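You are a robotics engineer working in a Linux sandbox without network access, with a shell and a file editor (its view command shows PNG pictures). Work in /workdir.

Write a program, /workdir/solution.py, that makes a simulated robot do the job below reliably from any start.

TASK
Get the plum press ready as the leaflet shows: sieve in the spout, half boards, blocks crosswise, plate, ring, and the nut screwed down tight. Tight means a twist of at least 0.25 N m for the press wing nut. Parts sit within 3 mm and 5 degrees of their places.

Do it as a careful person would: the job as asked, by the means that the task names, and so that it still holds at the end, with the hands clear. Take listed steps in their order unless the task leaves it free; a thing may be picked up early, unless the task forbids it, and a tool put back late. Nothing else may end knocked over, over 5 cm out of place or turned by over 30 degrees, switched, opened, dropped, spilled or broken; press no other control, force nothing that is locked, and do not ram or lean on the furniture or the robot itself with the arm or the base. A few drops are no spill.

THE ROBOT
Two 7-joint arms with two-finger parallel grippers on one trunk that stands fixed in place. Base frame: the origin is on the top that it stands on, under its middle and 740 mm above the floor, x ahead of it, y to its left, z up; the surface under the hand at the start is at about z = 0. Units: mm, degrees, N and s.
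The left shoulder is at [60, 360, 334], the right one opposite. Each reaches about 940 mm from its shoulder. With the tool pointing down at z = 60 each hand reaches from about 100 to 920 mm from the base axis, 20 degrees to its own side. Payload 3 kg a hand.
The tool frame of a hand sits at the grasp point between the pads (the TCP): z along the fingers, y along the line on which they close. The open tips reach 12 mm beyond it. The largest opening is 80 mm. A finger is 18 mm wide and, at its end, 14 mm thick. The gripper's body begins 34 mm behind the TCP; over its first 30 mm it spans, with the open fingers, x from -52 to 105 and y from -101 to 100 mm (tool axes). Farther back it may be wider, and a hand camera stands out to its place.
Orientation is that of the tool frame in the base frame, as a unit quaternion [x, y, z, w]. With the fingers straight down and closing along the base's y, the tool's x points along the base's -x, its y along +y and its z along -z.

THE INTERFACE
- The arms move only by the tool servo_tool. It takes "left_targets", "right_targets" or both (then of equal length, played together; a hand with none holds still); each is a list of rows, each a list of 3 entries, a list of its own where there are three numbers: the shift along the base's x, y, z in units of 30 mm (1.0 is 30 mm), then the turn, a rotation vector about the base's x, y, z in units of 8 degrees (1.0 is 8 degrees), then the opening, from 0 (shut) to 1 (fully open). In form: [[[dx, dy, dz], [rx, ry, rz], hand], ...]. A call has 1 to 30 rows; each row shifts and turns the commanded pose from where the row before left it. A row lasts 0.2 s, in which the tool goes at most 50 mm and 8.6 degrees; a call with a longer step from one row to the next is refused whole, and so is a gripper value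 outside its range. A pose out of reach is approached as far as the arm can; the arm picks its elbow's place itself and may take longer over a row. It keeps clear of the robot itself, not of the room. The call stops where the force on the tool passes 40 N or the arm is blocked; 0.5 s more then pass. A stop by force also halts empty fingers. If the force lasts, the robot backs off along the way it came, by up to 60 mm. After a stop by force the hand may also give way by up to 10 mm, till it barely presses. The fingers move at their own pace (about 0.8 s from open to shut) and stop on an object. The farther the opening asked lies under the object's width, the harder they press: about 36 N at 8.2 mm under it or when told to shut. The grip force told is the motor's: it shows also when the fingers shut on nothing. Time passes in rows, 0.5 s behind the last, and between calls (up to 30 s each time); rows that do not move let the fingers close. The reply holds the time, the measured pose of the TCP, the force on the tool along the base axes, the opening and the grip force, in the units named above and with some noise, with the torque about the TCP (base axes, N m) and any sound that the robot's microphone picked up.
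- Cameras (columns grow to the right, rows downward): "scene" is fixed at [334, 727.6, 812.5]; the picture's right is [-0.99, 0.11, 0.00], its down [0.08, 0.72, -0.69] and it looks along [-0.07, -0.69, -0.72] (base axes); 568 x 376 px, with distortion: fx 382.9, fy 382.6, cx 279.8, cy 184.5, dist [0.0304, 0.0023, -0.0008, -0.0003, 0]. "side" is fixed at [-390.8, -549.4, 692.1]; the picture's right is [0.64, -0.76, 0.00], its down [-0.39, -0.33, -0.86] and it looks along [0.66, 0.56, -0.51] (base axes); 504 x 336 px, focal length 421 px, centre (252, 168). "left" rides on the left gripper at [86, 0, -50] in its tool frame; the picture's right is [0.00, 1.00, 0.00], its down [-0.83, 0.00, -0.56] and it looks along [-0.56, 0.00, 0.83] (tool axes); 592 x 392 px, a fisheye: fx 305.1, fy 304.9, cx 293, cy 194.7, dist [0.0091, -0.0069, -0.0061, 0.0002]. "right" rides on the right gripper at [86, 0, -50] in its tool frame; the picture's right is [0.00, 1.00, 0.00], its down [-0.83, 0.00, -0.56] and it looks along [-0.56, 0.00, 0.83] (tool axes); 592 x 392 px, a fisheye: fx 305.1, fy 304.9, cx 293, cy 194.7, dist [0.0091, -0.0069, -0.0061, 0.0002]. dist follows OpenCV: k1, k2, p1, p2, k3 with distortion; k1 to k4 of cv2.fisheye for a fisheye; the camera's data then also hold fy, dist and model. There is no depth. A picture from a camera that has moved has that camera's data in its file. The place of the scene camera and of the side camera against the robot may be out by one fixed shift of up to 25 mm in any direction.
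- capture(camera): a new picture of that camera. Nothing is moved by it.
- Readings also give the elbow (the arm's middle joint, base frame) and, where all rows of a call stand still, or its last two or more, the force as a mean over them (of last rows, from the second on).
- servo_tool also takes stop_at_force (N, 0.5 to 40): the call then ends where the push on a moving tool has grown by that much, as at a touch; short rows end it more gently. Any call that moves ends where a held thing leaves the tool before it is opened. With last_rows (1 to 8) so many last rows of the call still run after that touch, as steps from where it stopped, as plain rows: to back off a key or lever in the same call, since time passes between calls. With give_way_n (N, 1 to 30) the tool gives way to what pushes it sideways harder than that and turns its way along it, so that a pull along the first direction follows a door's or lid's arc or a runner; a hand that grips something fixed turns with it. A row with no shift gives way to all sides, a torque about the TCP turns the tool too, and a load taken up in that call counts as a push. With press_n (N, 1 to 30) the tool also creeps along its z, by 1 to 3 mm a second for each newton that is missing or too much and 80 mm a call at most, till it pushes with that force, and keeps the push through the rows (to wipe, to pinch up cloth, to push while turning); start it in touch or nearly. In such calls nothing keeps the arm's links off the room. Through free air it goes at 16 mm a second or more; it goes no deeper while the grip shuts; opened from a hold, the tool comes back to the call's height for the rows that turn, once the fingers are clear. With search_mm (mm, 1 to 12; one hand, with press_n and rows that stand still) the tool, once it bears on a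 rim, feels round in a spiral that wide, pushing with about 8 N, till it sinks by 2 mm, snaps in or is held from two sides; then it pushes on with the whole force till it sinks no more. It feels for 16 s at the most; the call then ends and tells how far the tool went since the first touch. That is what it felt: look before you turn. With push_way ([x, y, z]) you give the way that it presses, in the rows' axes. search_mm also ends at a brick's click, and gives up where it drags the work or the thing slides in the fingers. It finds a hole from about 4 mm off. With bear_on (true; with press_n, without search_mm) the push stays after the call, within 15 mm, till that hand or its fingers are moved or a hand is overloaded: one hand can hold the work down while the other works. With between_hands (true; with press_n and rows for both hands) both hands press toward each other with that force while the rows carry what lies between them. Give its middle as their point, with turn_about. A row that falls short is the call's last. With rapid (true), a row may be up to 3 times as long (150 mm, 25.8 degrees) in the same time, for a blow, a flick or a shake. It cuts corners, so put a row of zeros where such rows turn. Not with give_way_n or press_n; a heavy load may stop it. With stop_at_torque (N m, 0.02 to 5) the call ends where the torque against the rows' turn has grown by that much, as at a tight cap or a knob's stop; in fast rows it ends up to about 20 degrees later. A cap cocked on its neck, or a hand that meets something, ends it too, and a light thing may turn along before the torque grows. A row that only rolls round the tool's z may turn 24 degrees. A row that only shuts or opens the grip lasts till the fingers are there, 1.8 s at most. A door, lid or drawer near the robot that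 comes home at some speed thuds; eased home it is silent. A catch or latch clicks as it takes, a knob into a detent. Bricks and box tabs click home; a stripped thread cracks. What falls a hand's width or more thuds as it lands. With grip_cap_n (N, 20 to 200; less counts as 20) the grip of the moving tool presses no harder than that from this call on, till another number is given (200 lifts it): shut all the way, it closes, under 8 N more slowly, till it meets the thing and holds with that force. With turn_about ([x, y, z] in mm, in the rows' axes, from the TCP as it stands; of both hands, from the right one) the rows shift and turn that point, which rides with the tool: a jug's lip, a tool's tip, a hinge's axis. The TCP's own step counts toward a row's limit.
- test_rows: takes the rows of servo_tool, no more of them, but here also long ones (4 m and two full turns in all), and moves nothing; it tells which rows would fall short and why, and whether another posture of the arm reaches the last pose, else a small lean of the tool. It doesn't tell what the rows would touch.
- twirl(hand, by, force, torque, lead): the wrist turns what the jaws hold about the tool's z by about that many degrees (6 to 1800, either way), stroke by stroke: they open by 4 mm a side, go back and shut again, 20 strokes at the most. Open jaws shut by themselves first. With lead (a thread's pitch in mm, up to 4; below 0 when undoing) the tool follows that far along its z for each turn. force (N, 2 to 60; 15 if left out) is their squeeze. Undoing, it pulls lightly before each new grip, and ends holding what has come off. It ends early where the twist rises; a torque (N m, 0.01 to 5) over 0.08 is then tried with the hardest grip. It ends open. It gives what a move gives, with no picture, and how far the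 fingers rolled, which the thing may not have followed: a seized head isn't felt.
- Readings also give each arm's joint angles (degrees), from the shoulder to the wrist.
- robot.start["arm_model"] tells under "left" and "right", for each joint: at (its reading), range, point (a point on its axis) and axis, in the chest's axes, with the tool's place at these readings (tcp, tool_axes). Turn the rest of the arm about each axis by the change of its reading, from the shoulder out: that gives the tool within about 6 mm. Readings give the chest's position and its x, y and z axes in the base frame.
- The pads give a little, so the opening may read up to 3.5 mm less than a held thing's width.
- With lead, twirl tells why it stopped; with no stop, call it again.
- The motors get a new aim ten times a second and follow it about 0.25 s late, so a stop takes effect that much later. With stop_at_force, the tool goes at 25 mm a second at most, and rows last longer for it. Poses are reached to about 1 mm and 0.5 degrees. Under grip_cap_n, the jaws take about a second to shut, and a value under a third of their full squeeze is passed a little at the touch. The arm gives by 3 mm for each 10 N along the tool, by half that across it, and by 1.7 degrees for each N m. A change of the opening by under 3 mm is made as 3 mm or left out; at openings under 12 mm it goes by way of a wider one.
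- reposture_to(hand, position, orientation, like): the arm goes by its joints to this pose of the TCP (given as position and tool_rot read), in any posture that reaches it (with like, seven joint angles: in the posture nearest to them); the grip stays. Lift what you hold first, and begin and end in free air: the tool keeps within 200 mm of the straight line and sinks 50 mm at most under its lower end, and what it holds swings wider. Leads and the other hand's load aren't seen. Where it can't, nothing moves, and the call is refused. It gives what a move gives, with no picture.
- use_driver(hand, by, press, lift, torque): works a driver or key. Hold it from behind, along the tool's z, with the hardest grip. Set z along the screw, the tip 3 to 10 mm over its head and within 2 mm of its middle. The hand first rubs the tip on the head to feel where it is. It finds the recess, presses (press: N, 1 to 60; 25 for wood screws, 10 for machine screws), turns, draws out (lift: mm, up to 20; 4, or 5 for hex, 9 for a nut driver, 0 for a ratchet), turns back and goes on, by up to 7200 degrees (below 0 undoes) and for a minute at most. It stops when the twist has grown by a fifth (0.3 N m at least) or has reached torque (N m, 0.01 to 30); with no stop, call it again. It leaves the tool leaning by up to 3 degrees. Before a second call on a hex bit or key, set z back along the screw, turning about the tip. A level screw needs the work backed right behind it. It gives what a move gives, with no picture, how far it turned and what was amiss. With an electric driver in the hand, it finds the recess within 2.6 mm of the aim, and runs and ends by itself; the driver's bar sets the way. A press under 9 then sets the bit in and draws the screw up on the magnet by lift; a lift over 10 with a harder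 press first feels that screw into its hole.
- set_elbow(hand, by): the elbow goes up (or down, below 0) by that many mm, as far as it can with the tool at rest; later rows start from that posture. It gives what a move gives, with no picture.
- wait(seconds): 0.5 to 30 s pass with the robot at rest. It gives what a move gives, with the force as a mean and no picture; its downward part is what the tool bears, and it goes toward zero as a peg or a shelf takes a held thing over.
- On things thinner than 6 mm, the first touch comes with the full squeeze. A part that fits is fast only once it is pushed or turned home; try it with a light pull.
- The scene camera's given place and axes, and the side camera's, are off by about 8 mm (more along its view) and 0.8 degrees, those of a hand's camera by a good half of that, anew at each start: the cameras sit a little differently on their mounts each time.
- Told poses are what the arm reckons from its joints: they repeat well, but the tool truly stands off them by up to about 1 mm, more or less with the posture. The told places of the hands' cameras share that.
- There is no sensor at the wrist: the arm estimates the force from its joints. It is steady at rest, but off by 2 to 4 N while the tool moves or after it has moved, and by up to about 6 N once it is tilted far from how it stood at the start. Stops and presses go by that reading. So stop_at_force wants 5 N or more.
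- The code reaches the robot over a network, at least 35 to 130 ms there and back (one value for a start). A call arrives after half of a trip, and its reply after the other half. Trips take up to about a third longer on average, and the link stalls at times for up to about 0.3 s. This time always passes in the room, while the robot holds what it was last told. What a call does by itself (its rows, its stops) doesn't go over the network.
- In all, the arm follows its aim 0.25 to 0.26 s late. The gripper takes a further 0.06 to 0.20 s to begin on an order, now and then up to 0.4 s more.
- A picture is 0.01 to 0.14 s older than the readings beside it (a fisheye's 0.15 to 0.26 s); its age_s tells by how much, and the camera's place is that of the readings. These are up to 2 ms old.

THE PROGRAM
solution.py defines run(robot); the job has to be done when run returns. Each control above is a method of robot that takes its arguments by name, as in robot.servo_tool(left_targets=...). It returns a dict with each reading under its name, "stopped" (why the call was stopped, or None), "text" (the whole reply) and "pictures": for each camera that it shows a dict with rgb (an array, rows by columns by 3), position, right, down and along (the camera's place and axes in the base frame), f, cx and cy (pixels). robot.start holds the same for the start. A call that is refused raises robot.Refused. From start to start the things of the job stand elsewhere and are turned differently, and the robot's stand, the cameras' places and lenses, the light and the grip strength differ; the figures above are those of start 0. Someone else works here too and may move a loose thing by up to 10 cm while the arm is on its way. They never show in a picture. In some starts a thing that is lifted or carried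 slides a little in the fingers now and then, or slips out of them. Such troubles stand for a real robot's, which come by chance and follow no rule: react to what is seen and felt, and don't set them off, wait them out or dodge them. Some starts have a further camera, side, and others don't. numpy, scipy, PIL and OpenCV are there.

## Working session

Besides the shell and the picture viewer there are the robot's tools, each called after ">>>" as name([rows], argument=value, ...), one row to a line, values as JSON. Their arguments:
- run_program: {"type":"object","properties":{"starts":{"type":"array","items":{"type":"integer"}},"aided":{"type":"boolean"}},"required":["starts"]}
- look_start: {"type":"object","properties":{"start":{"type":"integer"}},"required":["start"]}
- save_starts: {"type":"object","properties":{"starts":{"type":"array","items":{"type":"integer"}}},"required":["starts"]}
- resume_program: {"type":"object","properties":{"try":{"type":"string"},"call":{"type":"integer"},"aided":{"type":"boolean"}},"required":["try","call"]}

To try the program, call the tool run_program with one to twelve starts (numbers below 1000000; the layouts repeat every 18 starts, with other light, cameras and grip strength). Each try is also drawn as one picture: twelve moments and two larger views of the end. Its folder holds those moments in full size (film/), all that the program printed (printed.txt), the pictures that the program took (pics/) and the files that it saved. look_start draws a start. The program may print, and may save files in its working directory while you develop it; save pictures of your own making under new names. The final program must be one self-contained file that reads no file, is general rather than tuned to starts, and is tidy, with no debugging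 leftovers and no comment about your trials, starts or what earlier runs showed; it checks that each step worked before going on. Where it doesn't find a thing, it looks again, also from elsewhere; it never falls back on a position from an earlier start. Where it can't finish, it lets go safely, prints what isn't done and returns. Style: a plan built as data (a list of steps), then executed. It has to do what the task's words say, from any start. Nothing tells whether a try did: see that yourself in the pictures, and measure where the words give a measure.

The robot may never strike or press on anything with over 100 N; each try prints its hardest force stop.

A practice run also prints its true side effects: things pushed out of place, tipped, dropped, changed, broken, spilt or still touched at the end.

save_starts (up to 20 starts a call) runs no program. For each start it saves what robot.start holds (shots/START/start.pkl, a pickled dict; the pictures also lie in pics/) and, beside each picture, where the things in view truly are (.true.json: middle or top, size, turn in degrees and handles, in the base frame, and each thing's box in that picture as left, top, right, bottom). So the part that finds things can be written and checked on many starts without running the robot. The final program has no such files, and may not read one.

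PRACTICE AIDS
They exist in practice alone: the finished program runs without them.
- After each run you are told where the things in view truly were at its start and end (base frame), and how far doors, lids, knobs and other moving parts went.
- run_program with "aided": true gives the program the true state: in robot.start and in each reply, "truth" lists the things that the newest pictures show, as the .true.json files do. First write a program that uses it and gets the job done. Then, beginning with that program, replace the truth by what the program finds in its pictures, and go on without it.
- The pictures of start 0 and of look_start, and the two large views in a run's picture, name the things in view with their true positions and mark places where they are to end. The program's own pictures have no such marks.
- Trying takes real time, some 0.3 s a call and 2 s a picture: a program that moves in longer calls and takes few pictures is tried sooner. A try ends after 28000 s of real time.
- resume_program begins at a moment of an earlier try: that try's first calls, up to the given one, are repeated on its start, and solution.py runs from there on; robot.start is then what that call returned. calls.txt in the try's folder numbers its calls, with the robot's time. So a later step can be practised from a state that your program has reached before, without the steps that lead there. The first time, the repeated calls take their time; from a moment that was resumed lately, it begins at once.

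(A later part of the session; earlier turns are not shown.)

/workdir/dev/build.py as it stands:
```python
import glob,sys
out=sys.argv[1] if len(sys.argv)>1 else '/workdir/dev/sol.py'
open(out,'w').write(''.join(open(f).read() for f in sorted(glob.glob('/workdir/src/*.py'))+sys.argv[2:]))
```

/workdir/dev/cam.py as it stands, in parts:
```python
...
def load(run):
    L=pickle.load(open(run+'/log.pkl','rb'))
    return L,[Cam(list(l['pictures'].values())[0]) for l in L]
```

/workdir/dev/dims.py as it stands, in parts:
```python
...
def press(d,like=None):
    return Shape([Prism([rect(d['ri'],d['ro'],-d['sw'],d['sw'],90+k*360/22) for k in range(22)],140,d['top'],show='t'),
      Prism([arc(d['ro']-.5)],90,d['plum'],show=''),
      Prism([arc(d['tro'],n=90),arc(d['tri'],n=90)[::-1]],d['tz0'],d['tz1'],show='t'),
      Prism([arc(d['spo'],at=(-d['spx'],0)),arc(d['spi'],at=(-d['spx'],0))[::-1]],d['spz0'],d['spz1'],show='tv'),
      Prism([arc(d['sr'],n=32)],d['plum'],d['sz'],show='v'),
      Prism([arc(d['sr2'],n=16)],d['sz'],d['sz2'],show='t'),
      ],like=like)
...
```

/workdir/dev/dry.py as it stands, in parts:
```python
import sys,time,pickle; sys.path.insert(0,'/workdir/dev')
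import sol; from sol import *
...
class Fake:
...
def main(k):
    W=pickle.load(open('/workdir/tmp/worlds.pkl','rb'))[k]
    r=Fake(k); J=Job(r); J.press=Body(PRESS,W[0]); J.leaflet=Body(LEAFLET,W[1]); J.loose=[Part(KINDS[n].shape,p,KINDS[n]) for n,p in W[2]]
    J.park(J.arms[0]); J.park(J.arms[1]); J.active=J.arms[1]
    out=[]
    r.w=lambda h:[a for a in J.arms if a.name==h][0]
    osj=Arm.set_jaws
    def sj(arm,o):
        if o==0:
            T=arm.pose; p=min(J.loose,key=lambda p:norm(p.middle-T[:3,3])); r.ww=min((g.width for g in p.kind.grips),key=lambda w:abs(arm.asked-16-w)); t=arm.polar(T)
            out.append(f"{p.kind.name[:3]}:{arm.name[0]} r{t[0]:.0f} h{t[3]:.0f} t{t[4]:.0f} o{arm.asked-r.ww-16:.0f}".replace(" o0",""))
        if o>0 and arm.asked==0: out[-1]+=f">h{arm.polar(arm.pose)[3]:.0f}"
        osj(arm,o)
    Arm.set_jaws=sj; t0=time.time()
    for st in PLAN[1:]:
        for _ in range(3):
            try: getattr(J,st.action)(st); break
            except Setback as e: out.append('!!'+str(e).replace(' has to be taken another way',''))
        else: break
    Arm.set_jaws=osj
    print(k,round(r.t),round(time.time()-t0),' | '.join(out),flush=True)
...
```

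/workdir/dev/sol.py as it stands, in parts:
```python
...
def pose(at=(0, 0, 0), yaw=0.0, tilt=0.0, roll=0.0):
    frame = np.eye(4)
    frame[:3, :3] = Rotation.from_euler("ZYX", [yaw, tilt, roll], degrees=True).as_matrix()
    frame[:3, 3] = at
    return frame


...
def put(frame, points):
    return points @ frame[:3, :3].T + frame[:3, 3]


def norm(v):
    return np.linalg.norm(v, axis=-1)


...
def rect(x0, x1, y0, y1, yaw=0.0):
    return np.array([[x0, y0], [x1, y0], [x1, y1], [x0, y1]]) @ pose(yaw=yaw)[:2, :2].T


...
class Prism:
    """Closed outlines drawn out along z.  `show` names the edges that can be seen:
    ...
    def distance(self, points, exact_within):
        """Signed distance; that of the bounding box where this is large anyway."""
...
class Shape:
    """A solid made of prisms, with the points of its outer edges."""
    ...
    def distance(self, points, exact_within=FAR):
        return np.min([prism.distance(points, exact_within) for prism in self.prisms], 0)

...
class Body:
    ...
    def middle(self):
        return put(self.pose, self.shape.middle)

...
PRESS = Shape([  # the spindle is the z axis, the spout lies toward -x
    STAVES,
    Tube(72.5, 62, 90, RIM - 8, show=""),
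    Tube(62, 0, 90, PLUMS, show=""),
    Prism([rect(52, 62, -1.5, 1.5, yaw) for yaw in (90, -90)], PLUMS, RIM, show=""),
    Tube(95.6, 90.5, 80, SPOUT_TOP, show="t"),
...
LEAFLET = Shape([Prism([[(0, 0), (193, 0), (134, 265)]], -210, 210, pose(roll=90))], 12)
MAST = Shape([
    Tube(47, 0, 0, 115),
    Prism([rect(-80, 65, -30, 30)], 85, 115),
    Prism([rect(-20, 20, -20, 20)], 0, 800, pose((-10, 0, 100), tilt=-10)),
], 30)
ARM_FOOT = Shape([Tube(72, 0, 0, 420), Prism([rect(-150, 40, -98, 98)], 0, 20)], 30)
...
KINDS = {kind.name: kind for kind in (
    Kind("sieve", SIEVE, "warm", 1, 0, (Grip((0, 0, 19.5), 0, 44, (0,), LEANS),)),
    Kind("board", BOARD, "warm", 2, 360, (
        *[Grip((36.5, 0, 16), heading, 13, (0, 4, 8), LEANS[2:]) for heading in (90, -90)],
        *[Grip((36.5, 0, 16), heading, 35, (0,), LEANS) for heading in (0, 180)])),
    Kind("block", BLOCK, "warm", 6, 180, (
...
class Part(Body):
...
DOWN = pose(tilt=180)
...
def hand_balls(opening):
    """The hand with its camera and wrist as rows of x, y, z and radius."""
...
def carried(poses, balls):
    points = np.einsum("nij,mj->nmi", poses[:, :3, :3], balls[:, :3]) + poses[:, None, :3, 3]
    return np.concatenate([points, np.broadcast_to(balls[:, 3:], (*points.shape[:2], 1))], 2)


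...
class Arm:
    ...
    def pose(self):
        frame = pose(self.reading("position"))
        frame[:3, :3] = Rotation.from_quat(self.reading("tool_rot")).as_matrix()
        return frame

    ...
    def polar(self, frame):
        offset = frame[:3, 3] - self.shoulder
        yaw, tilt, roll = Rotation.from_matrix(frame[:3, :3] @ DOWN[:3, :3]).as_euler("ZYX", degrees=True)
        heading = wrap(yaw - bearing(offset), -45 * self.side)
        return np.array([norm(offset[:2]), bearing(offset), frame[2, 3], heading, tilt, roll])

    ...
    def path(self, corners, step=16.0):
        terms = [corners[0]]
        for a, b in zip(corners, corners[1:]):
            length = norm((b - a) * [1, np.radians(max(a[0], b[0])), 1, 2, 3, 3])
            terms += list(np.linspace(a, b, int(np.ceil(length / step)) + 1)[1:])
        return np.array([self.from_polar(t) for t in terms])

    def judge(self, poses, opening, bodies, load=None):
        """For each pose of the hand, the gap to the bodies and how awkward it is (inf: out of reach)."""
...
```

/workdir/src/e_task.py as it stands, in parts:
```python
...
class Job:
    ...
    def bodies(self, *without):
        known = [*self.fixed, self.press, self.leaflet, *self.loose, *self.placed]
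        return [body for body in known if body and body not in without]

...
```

```bash
cd /workdir && head -14 runs/011_start0/calls.txt; tail -3 runs/011_start0/calls.txt; ls runs/011_start0/pics/*.png | tail -8; cat dev/mont.py; cat dev/logs.py; f=$(ls runs/011_start0/pics/*.png | tail -4); python dev/mont.py tmp/m.png 2 1 - $f
```

```text
1 0.1 s test_rows
2 1.7 s servo_tool
3 2.8 s wait
4 2.9 s capture
5 3.1 s test_rows
6 4.9 s servo_tool
7 6.0 s wait
8 6.1 s capture
9 7.4 s test_rows
10 9.0 s servo_tool
11 9.1 s test_rows
12 11.5 s servo_tool
13 12.6 s wait
14 12.7 s capture
295 394.9 s servo_tool
296 396.0 s wait
297 396.1 s capture
runs/011_start0/pics/254_left.png
runs/011_start0/pics/267_right.png
runs/011_start0/pics/280_left.png
runs/011_start0/pics/293_right.png
runs/011_start0/pics/305_left.png
runs/011_start0/pics/313_right.png
runs/011_start0/pics/328_left.png
runs/011_start0/pics/334_left.png
import cv2,numpy as np,sys,glob
# usage: mont.py out cols scale crop(x0,y0,x1,y1|-) files...
out,cols,sc,crop=sys.argv[1],int(sys.argv[2]),float(sys.argv[3]),sys.argv[4]
ims=[]
for f in sys.argv[5:]:
    i=cv2.imread(f)
    if crop!='-':
        x0,y0,x1,y1=map(int,crop.split(',')); i=i[y0:y1,x0:x1]
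    i=cv2.resize(i,None,fx=sc,fy=sc,interpolation=cv2.INTER_CUBIC)
    if ims and i.shape!=ims[0].shape: i=cv2.resize(i,ims[0].shape[1::-1])
    cv2.putText(i,f.split('/')[-1][:-4],(3,14),0,.5,(0,255,255),1)
    ims.append(i)
while len(ims)%cols: ims.append(ims[0]*0)
cv2.imwrite(out,np.vstack([np.hstack(ims[r:r+cols]) for r in range(0,len(ims),cols)]))
import pickle,glob,numpy as np
def log(k):
    d=glob.glob(f'/workdir/runs/0[01][09]_start{k}')[0]
    return pickle.load(open(d+'/log.pkl','rb'))
PRESS=[(300,0),(350,150),(300,0),(350,-50),(350,50),(350,0),(350,150),(350,150),(350,-50),(350,-50),(350,0),(350,-150),(350,-50),(350,-50),(350,150),(300,0),(300,0),(350,-50)]
```

View /workdir/tmp/m.png

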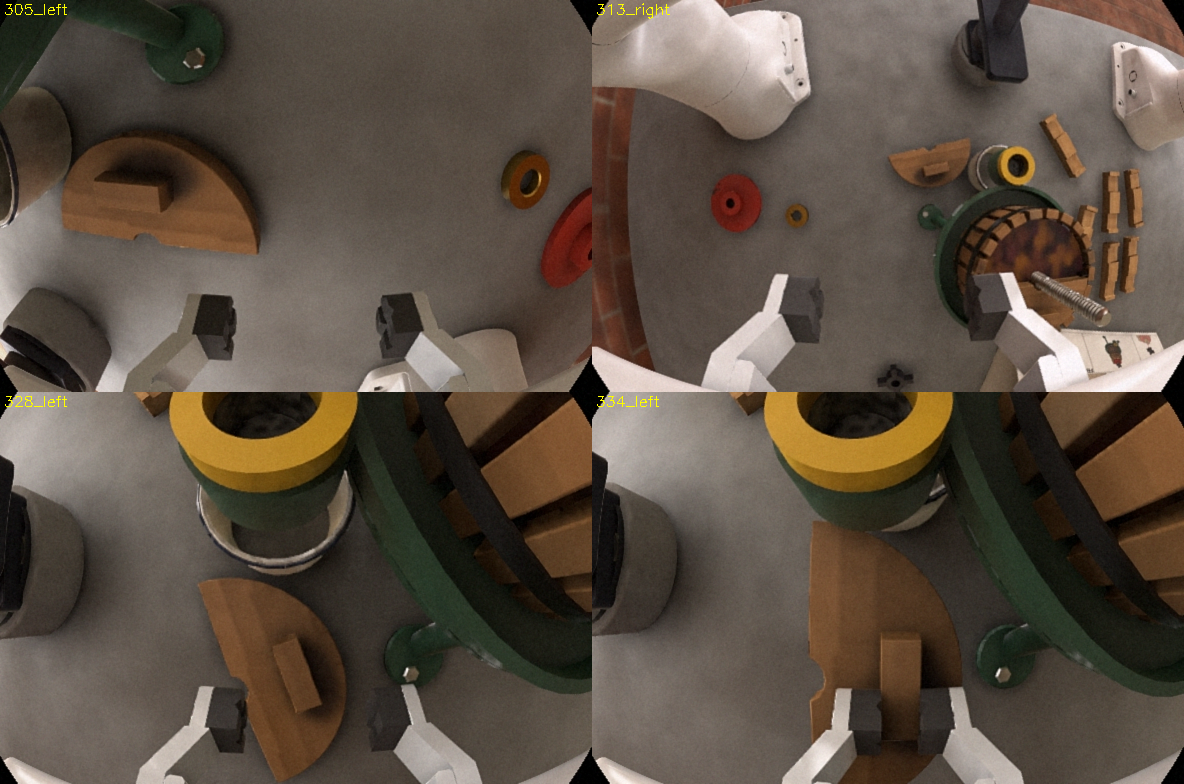

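```bash
cd /workdir
cat > tmp/t8.py <<'EOF'
import sys; sys.path.insert(0,'/workdir/dev')
from dry import *
import cv2
Ws=pickle.load(open('/workdir/tmp/worlds.pkl','rb'))
ims=[]
for k in range(18):
    W=Ws[k]; im=np.full((420,600,3),255,np.uint8)
    def px(p): return np.c_[300-p[:,1]*.5, 400-p[:,0]*.5].astype(int)
    bs=[(Body(PRESS,W[0]),(0,120,0)),(Body(LEAFLET,W[1]),(120,120,120)),(Body(MAST,pose()),(0,0,0)),(Body(ARM_FOOT,pose((60,360,0))),(0,0,0)),(Body(ARM_FOOT,pose((60,-360,0))),(0,0,0))]+[(Body(KINDS[n].shape,p),(0,80,200)) for n,p in W[2]]
    for b,c in bs:
        for pr in b.shape.prisms:
            pts=np.vstack([np.c_[l,np.full(len(l),z)] for l in pr.loops[:1] for z in (pr.bottom,pr.top)])
            cv2.polylines(im,[cv2.convexHull(px(put(b.pose@pr.frame,pts)).astype(np.int32))],True,c,1)
    cv2.putText(im,str(k),(5,20),0,.7,(0,0,255),2); ims.append(cv2.resize(im,None,fx=.66,fy=.66,interpolation=cv2.INTER_AREA))
cv2.imwrite('/workdir/tmp/m.png',np.vstack([np.hstack(ims[r:r+4]+[ims[0]*0]*(4-len(ims[r:r+4]))) for r in range(0,18,4)]))
EOF
python dev/build.py; python tmp/t8.py
```

```text
(no output)
```

View /workdir/tmp/m.png

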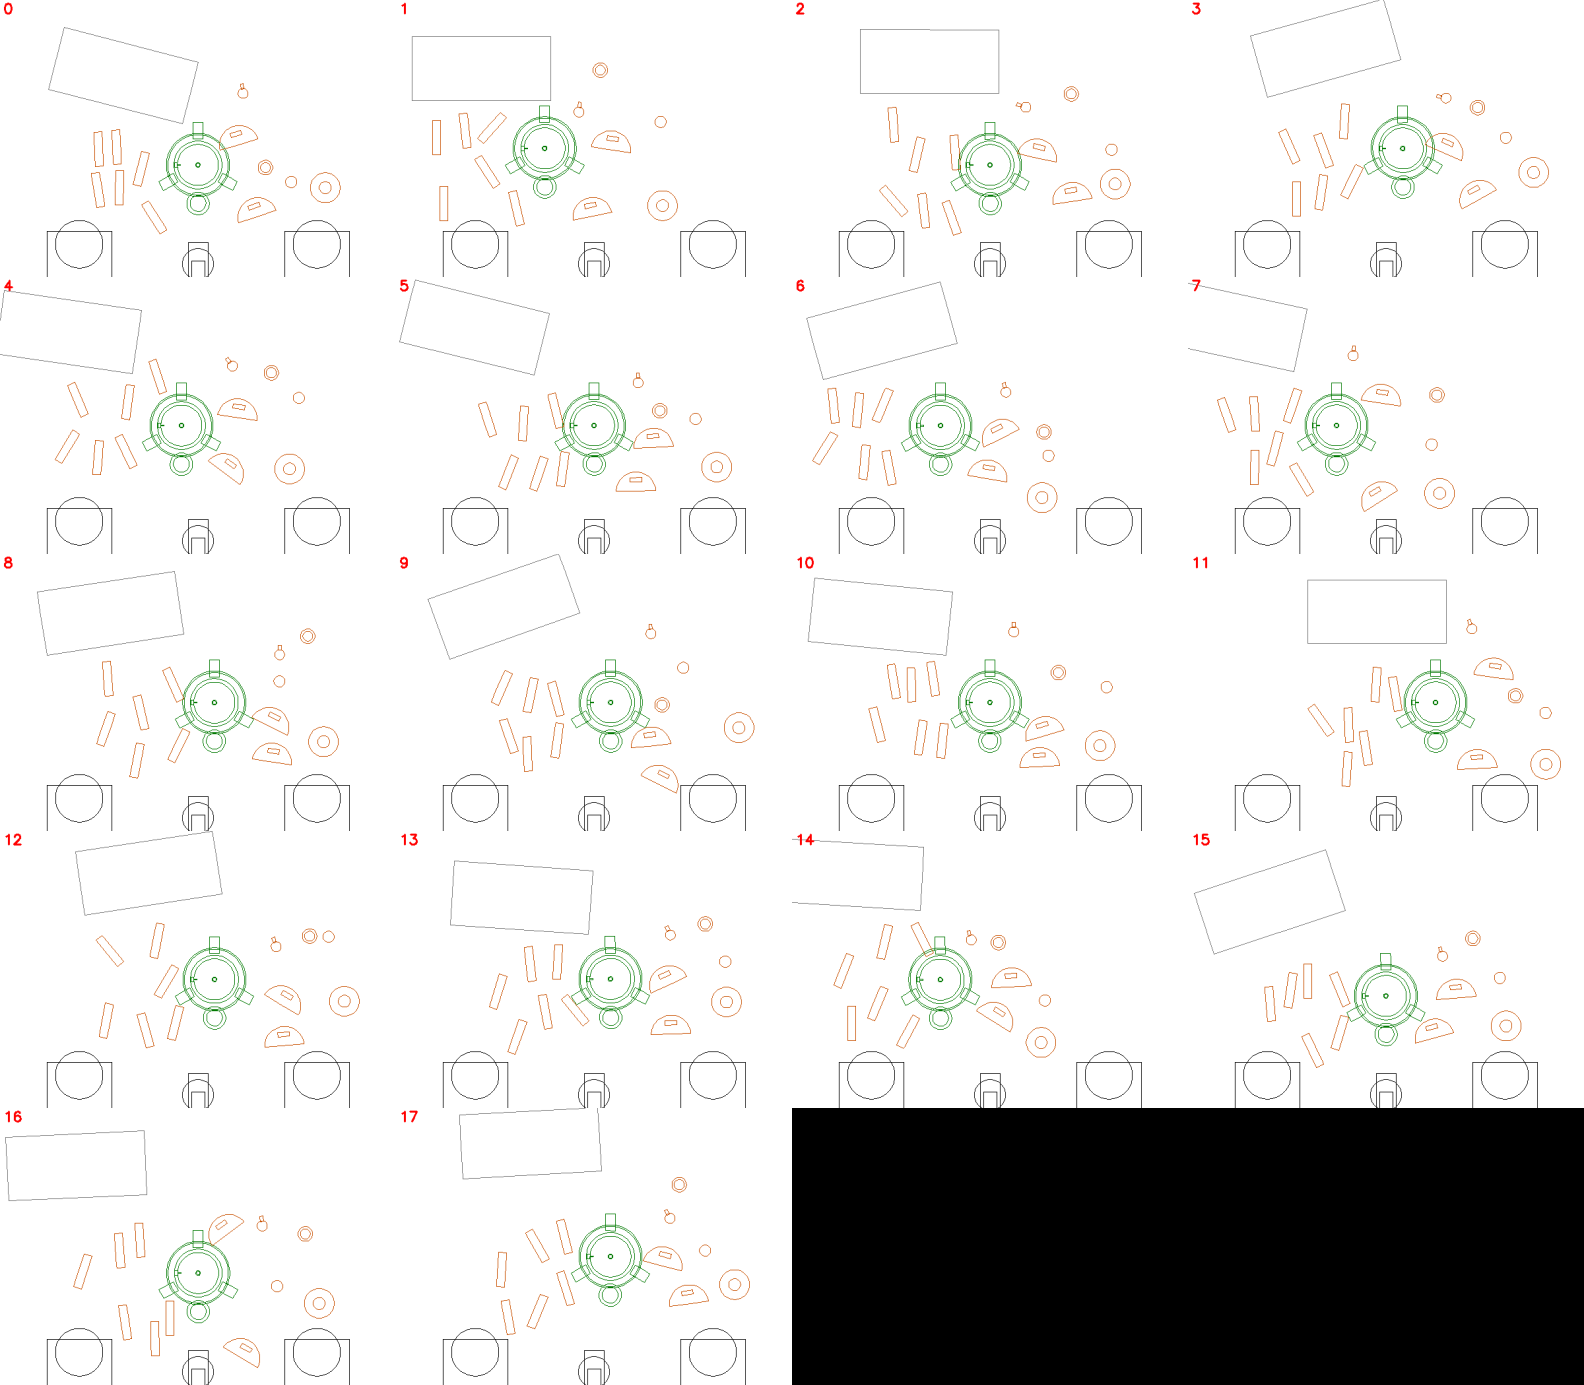

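```bash
cd /workdir && cat > tmp/t9.py <<'EOF'
import sys; sys.path.insert(0,'/workdir/dev')
from dry import *
Ws=pickle.load(open('/workdir/tmp/worlds.pkl','rb'))
print(len(hand_balls(40)))
TABLE=Body(Shape([Prism([rect(-500,1500,-1500,1500)],-50,0)],300),pose())
for k in map(int,sys.argv[1:]):
    W=Ws[k]; r=Fake(k); J=Job(r); J.press=Body(PRESS,W[0]); J.leaflet=Body(LEAFLET,W[1])
    parts=[Part(KINDS[n].shape,p,KINDS[n]) for n,p in W[2] if n=='block']
    for part in parts:
        if norm(part.middle[:2]-J.press.pose[:2,3])>215 and J.leaflet.distance(part.middle[None])[0]>95: continue
        out=[]; t0=time.time()
        for skews in ((0,),(12,-12),(24,-24),(36,-36),(48,-48)):
            C=[(a,t,s,e) for a in (0,14,27,36,44,48) for t in (-30,-15,0,15,30,40,50) for s in skews for e in (0,180)]
            P=[]
            for a,t,s,e in C:
                tool=pose(tilt=t)@DOWN; tool[:3,3]=[a,0,6]-put(tool,np.array([-9.0*np.sign(t),0,12]))
                tool=pose(tool[:3,3],s)@pose(-tool[:3,3])@tool
                P.append(part.pose@pose(yaw=e)@tool)
            best=(-99,)
            for arm in J.arms:
                g,st=arm.judge(P,24+14+.7*skews[0],J.bodies())
                g=np.where(np.isfinite(st),g,-99); i=g.argmax()
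                if g[i]>best[0]: best=(g[i],arm.name[0],*C[i][:3],round(st[i],1),(g>4).sum())
            out.append(f'{best[0]:.0f}'+str(best[1:]).replace("np.float64","").replace("np.int64","").replace(' ',''))
            if best[0]>15: break
        if len(out)>1: print(k,part.middle[:2].round(),' '.join(out),f'{time.time()-t0:.0f}s',flush=True)
EOF
export OMP_NUM_THREADS=1 OPENBLAS_NUM_THREADS=1; (python tmp/t9.py 0 1 2 3 4 5 6 7 8 > tmp/d1.txt 2>&1 & python tmp/t9.py 9 10 11 12 13 14 15 16 17 > tmp/d2.txt 2>&1; wait); cat tmp/d1.txt tmp/d2.txt
```

```text
627
0 [141. 133.] 8('r',14,-15,0,(2.9),(3)) 15('r',44,-30,-12,(5.3),(18)) 24('r',48,50,24,(0.8),(35)) 1s
1 [169. 235.] -7('r',14,-15,0,(1.5),(0)) 5('r',14,-15,-12,(2.5),(1)) 6('r',27,0,-24,(1.5),(2)) 2('r',27,0,-36,(1.4),(0)) -2('r',48,0,-48,(1.3),(0)) 1s
1 [412. 309.] 13('l',48,15,0,(11.5),(3)) 31('l',27,50,-12,(3.9),(24)) 0s
2 [140. 117.] 5('l',36,15,0,(2.5),(2)) 9('l',48,-15,-12,(5.3),(4)) 15('l',44,-15,-24,(5.6),(7)) 17('l',36,-30,36,(1.9),(8)) 1s
2 [338. 105.] -1('l',48,40,0,(0.6),(0)) 17('l',48,40,12,(0.7),(6)) 0s
4 [498. 122.] 13('l',0,-15,0,(4.3),(3)) 16('r',0,-15,-12,(5.4),(4)) 0s
4 [420. 212.] 11('l',44,15,0,(0.5),(5)) 19('l',14,30,12,(0.5),(11)) 0s
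5 [395. 116.] 10('l',36,30,0,(0.7),(4)) 13('l',0,40,12,(0.7),(9)) 16('l',27,40,24,(0.9),(9)) 1s
6 [411. 325.] 8('r',48,30,0,(2.2),(7)) 14('r',27,30,-12,(2.1),(7)) 28('l',48,30,24,(0.4),(18)) 1s
6 [222. 306.] 9('r',14,-15,0,(1.6),(3)) 9('r',36,-15,-12,(1.8),(4)) 16('r',44,-15,-24,(2.9),(3)) 1s
7 [187. 255.] -5('r',36,-15,0,(1.9),(0)) -4('r',48,-15,-12,(1.5),(0)) -2('r',27,-15,-24,(1.5),(0)) 2('r',14,-15,-36,(3.0),(0)) 4('r',48,0,-48,(1.4),(0)) 1s
7 [410. 284.] -5('l',44,30,0,(0.4),(0)) 3('l',44,30,12,(0.4),(0)) 10('l',27,30,24,(0.4),(6)) 18('l',0,40,36,(0.4),(8)) 1s
627
11 [377. -28.] 9('l',36,40,0,(1.0),(3)) 20('l',36,40,12,(1.1),(10)) 0s
13 [257.  57.] -1('l',48,50,0,(0.9),(0)) 3('l',48,50,12,(1.1),(0)) 12('l',48,50,24,(2.1),(5)) 21('l',48,50,36,(3.2),(9)) 1s
13 [403. 110.] 5('l',48,15,0,(0.7),(1)) 13('l',36,15,12,(0.8),(8)) 20('l',0,30,24,(0.7),(14)) 1s
14 [192. 248.] 4('r',44,0,0,(1.5),(0)) 9('r',36,-15,-12,(5.0),(4)) 6('r',0,-15,24,(3.1),(3)) 13('r',14,-15,-36,(7.6),(3)) 15('r',0,-15,-48,(7.0),(2)) 1s
14 [471. 205.] 9('l',14,30,0,(0.7),(3)) 8('l',27,30,-12,(0.7),(4)) 9('l',0,-30,24,(2.0),(3)) 8('l',48,15,-36,(0.6),(5)) 10('l',48,15,-48,(0.6),(2)) 1s
16 [162.  84.] 9('l',36,15,0,(2.9),(4)) 7('l',48,-15,-12,(5.7),(4)) 8('l',0,-15,-24,(2.3),(2)) 13('l',0,0,-36,(4.7),(2)) 14('r',14,50,-48,(0.8),(7)) 1s
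17 [253.  86.] -2('l',48,0,0,(4.6),(0)) 1('l',48,40,-12,(1.9),(0)) 16('l',48,40,-24,(3.0),(15)) 1s
```

```bash
cd /workdir && cat > tmp/t10.py <<'EOF'
import sys; sys.path.insert(0,'/workdir/dev')
from dry import *
import sol
sol.OWN_SPACE=60.
Ws=pickle.load(open('/workdir/tmp/worlds.pkl','rb'))
rng=np.random.default_rng(0); OUT=[]
for k,xy in ((1,(169,235)),(7,(187,255)),(14,(192,248)),(6,(222,306))):
    W=Ws[k]; r=Fake(k); J=Job(r); J.press=Body(PRESS,W[0]); J.leaflet=Body(LEAFLET,W[1])
    part=[Part(KINDS[n].shape,p,KINDS[n]) for n,p in W[2] if n=='block' and norm(p[:2,3]-xy)<10][0]
    N=6000
    C=np.c_[rng.uniform(-48,48,N),rng.uniform(-30,52,N),rng.uniform(-50,50,N),rng.choice([0,180],N)]
    P=[]
    for a,t,s,e in C:
        tool=pose(tilt=t)@DOWN; tool[:3,3]=[a,0,6]-put(tool,np.array([-9.0*np.sign(t),0,12]))
        tool=pose(tool[:3,3],s)@pose(-tool[:3,3])@tool
        P.append(part.pose@pose(yaw=e)@tool)
    P=np.array(P)
    for arm in J.arms:
        g,st=arm.judge(P,45,J.bodies())
        hand=carried(P,hand_balls(45)); own=(norm(hand[...,:2]-J.arms[0].shoulder[:2])-hand[...,3]).min(1)
        ok=np.flatnonzero(np.isfinite(st)&(g>3))
        print(k,arm.name,len(ok),[( (own[ok]>o).sum()) for o in (80,90,95,100,105,110)])
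        for i in ok[np.argsort(-own[ok])][:4]: print('    ',C[i].round(),'gap',g[i].round(1),'own',own[i].round(),'strain',st[i].round(1),arm.polar(P[i]).round())
        OUT+=[(k,arm.name,P[i],own[i],g[i],C[i]) for i in ok[np.argsort(-own[ok])][:60:2]]
pickle.dump(OUT,open('/workdir/tmp/cands.pkl','wb')); print(len(OUT))
EOF
python tmp/t10.py
```

```text
1 left 10 [np.int64(4), np.int64(0), np.int64(0), np.int64(0), np.int64(0), np.int64(0)]
     [ -3.  -5. -26.   0.] gap 5.6 own 85.0 strain 3.4 [168. -47.  19.  34.  -5.   0.]
     [ -2.  -5. -27.   0.] gap 10.8 own 83.0 strain 3.6 [168. -47.  19.  33.  -5.  -0.]
     [ 46.   5. -49.   0.] gap 8.6 own 81.0 strain 4.4 [187. -38.  19.   2.   5.   0.]
     [-20.  -7. -26.   0.] gap 8.5 own 81.0 strain 3.6 [160. -53.  19.  40.  -7.   0.]
1 right 82 [np.int64(53), np.int64(13), np.int64(4), np.int64(1), np.int64(0), np.int64(0)]
     [-46.  34. -38.   0.] gap 4.5 own 101.0 strain 3.6 [ 588.   84.   21. -109.   34.    0.]
     [-38.  32. -43.   0.] gap 4.2 own 97.0 strain 4.4 [ 591.   83.   21. -113.   32.    0.]
     [ 17. -10. -18.   0.] gap 4.3 own 96.0 strain 2.3 [615.  78.  19. -82. -10.  -0.]
     [ 28.   2. -35. 180.] gap 8.1 own 96.0 strain 1.4 [598.  81.  18.  77.   2.   0.]
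7 left 18 [np.int64(14), np.int64(4), np.int64(3), np.int64(0), np.int64(0), np.int64(0)]
     [-44.  11. -42. 180.] gap 3.6 own 97.0 strain 7.9 [ 187.  -25.   19. -166.   11.    0.]
     [-39.  10. -44. 180.] gap 4.0 own 96.0 strain 8.0 [ 184.  -26.   19. -167.   10.    0.]
     [-38.  11. -41. 180.] gap 3.4 own 95.0 strain 7.8 [ 184.  -26.   19. -164.   11.    0.]
     [-43.  12. -45. 180.] gap 4.7 own 94.0 strain 8.0 [ 187.  -25.   20. -169.   12.    0.]
7 right 69 [np.int64(40), np.int64(5), np.int64(3), np.int64(0), np.int64(0), np.int64(0)]
     [-44.  11. -42. 180.] gap 3.6 own 97.0 strain 1.8 [663.  75.  19.  94.  11.   0.]
     [-39.  10. -44. 180.] gap 4.0 own 96.0 strain 1.8 [660.  75.  19.  92.  10.   0.]
     [-38.  11. -41. 180.] gap 3.4 own 95.0 strain 1.8 [659.  75.  19.  94.  11.   0.]
     [-43.  12. -45. 180.] gap 4.7 own 94.0 strain 1.8 [663.  75.  20.  91.  12.   0.]
14 left 50 [np.int64(42), np.int64(17), np.int64(13), np.int64(5), np.int64(1), np.int64(0)]
     [ 29. -17. -41. 180.] gap 6.1 own 107.0 strain 2.8 [207. -39.  20. -32. -17.   0.]
     [ 18. -12. -44. 180.] gap 3.2 own 105.0 strain 3.0 [197. -39.  20. -33. -12.   0.]
     [ 40. -19. -32. 180.] gap 7.2 own 102.0 strain 2.5 [217. -38.  20. -23. -19.   0.]
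     [ 32. -20. -42. 180.] gap 5.4 own 102.0 strain 2.6 [209. -38.  20. -33. -20.   0.]
14 right 103 [np.int64(70), np.int64(20), np.int64(12), np.int64(4), np.int64(1), np.int64(0)]
     [ 29. -17. -41. 180.] gap 6.1 own 107.0 strain 7.3 [613.  75.  20. 215. -17.   0.]
     [ 18. -12. -44. 180.] gap 4.3 own 105.0 strain 7.2 [615.  76.  20. 212. -12.   0.]
     [ 32. -20. -42. 180.] gap 5.4 own 102.0 strain 7.2 [612.  75.  20. 214. -20.   0.]
     [ 39. -22. -39. 180.] gap 6.3 own 100.0 strain 7.4 [611.  74.  20. 218. -22.  -0.]
6 left 209 [np.int64(184), np.int64(136), np.int64(116), np.int64(100), np.int64(92), np.int64(79)]
     [-47. -19. -45. 180.] gap 10.6 own 171.0 strain 9.2 [ 209.  -13.   20. -202.  -19.    0.]
     [-37. -22. -45. 180.] gap 8.9 own 165.0 strain 8.7 [ 200.  -14.   21. -200.  -22.    0.]
     [40. 47. 29.  0.] gap 9.2 own 155.0 strain 0.4 [209. -13.  21.  52.  47.  -0.]
     [47. 46. 33.  0.] gap 13.8 own 154.0 strain 0.5 [215. -12.  21.  55.  46.   0.]
6 right 219 [np.int64(169), np.int64(101), np.int64(77), np.int64(57), np.int64(39), np.int64(22)]
     [-45.   9. -28. 180.] gap 3.3 own 135.0 strain 1.9 [708.  73.  19.  89.   9.   0.]
     [-44.   9. -28. 180.] gap 5.1 own 132.0 strain 2.0 [708.  73.  19.  90.   9.   0.]
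     [39. 28. 36.  0.] gap 3.9 own 125.0 strain 1.4 [701.  74.  21. -27.  28.   0.]
     [37. 29. 36.  0.] gap 3.9 own 125.0 strain 1.4 [700.  74.  21. -28.  29.   0.]
189
```

```bash
cd /workdir && cat > tmp/t10.py <<'EOF'
import sys; sys.path.insert(0,'/workdir/dev')
from dry import *
import sol
sol.OWN_SPACE=60.
Ws=pickle.load(open('/workdir/tmp/worlds.pkl','rb'))
rng=np.random.default_rng(0); OUT=[]
for k,xy in ((1,(169,235)),(7,(187,255)),(14,(192,248)),(14,(471,205)),(7,(410,284)),(13,(257,57)),(17,(253,86)),(2,(338,105))):
    W=Ws[k]; r=Fake(k); J=Job(r); J.press=Body(PRESS,W[0]); J.leaflet=Body(LEAFLET,W[1])
    part=[Part(KINDS[n].shape,p,KINDS[n]) for n,p in W[2] if n=='block' and norm(p[:2,3]-xy)<10][0]
    N=1500
    for name,x,w in (('hump',0,36),('long',17,70),('lip',49,6)):
      C=np.c_[rng.choice([x,-x],N),rng.uniform(-30,30,N),rng.uniform(-20,20,N),rng.choice([90,-90],N)]
      P=[]
      for a,t,s,e in C:
        tool=pose(tilt=t)@DOWN; tool[:3,3]=-put(tool,np.array([-9.0*np.sign(t),0,12]))+[-6*np.sign(t),0,0]
        P.append(part.pose@pose((a,0,17.5),e+s)@tool)
      P=np.array(P); out=''
      for arm in J.arms:
        g,st=arm.judge(P,w+10,J.bodies())
        hand=carried(P,hand_balls(w+10)); own=(norm(hand[...,:2]-J.arms[0].shoulder[:2])-hand[...,3]).min(1)
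        sc=np.where(np.isfinite(st),np.minimum(g,own-100),-99); i=sc.argmax()
        out+=f' {arm.name[0]} {C[i].round()} gap {g[i]:.0f} own {own[i]:.0f} st {st[i]:.1f} n {(sc>4).sum()} |'
      print(k,xy,name,out)
EOF
python tmp/t10.py
```

```text
1 (169, 235) hump  l [  0.  -4. -14. -90.] gap 1 own 101 st 4.0 n 0 | r [ 0.  4. -3. 90.] gap 10 own 114 st 1.0 n 18 |
1 (169, 235) long  l [-17.   1. -18.  90.] gap 5 own 106 st 10.4 n 1 | r [-17.   3.  -8.  90.] gap 13 own 113 st 1.0 n 30 |
1 (169, 235) lip  l [ 49. -14.   6. -90.] gap 13 own 108 st 3.3 n 10 | r [-49. -30.  10.  90.] gap 18 own 118 st 4.0 n 72 |
7 (187, 255) hump  l [  0. -12. -20.  90.] gap -2 own 103 st 11.3 n 0 | r [ 0. -1. 20. 90.] gap -0 own 98 st 1.4 n 0 |
7 (187, 255) long  l [ 17.  -4. -17. -90.] gap 4 own 105 st 3.9 n 0 | r [-17.   5. -19.  90.] gap 4 own 106 st 1.0 n 3 |
7 (187, 255) lip  l [ 49.  10.  -6. -90.] gap 18 own 112 st 4.6 n 16 | r [-49.   2.  -9.  90.] gap 14 own 113 st 1.0 n 23 |
14 (192, 248) hump  l [  0.   2.  20. -90.] gap -8 own 89 st 6.9 n 0 | r [  0.   0.  19. -90.] gap -10 own 91 st 1.0 n 0 |
14 (192, 248) long  l [-17.  -5.  19. -90.] gap -12 own 90 st 6.6 n 0 | r [-17.  -4.  19. -90.] gap -11 own 89 st 1.3 n 0 |
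14 (192, 248) lip  l [-49. -24.  13.  90.] gap -22 own 108 st 3.0 n 0 | r [-49. -24.  13.  90.] gap -22 own 108 st 6.3 n 0 |
14 (471, 205) hump  l [  0. -24. -16. -90.] gap -21 own 325 st 3.8 n 0 | r [  0. -25.  10.  90.] gap -22 own 384 st 1.7 n 0 |
14 (471, 205) long  l [ 17.  26.  20. -90.] gap -19 own 374 st 0.6 n 0 | r [ 17.  26.  20. -90.] gap -19 own 374 st 2.1 n 0 |
14 (471, 205) lip  l [ 49.  20.  20. -90.] gap -7 own 388 st 0.7 n 0 | r [ 49.  20.  20. -90.] gap -7 own 388 st 2.2 n 0 |
7 (410, 284) hump  l [  0. -29.  -1.  90.] gap 19 own 257 st 1.1 n 213 | r [  0.  20.  19. -90.] gap -28 own 250 st 1.5 n 0 |
7 (410, 284) long  l [-17. -30. -20.  90.] gap 19 own 283 st 2.4 n 226 | r [ 17.  21.  20. -90.] gap -23 own 233 st 1.5 n 0 |
7 (410, 284) lip  l [ 49. -30.   8.  90.] gap 23 own 208 st 1.2 n 185 | r [ 49.  24.  15. -90.] gap -5 own 204 st 1.5 n 0 |
13 (257, 57) hump  l [  0.   0.   8. -90.] gap 7 own 236 st 3.3 n 23 | r [  0. -28.  14. -90.] gap 9 own 222 st 3.4 n 33 |
13 (257, 57) long  l [-17.   1.  14. -90.] gap 10 own 246 st 3.2 n 49 | r [ 17. -29.   4. -90.] gap 15 own 208 st 4.0 n 32 |
13 (257, 57) lip  l [-49.   0.  13. -90.] gap 16 own 256 st 3.1 n 171 | r [-49.   0. -14. -90.] gap 15 own 242 st 7.5 n 117 |
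17 (253, 86) hump  l [  0.   0.  17. -90.] gap 29 own 208 st 4.2 n 461 | r [  0. -21.  20. -90.] gap 20 own 216 st 4.7 n 325 |
17 (253, 86) long  l [-17.   1.  18. -90.] gap 31 own 205 st 4.0 n 461 | r [ 17. -24.  15. -90.] gap 27 own 209 st 5.1 n 317 |
17 (253, 86) lip  l [-49.   5.   8. -90.] gap 31 own 204 st 3.3 n 451 | r [-49. -30.   6. -90.] gap 31 own 170 st 7.0 n 362 |
2 (338, 105) hump  l [  0. -30.   3. -90.] gap -8 own 256 st 5.3 n 0 | r [  0. -30.   3. -90.] gap -8 own 256 st 7.1 n 0 |
2 (338, 105) long  l [ 17. -29.  -2. -90.] gap -1 own 273 st 4.2 n 0 | r [ 17. -29.  -2. -90.] gap -1 own 273 st 7.0 n 0 |
2 (338, 105) lip  l [49. 29. -4. 90.] gap 9 own 295 st 6.8 n 13 | r [49. 29. -4. 90.] gap 9 own 295 st 1.0 n 11 |
```

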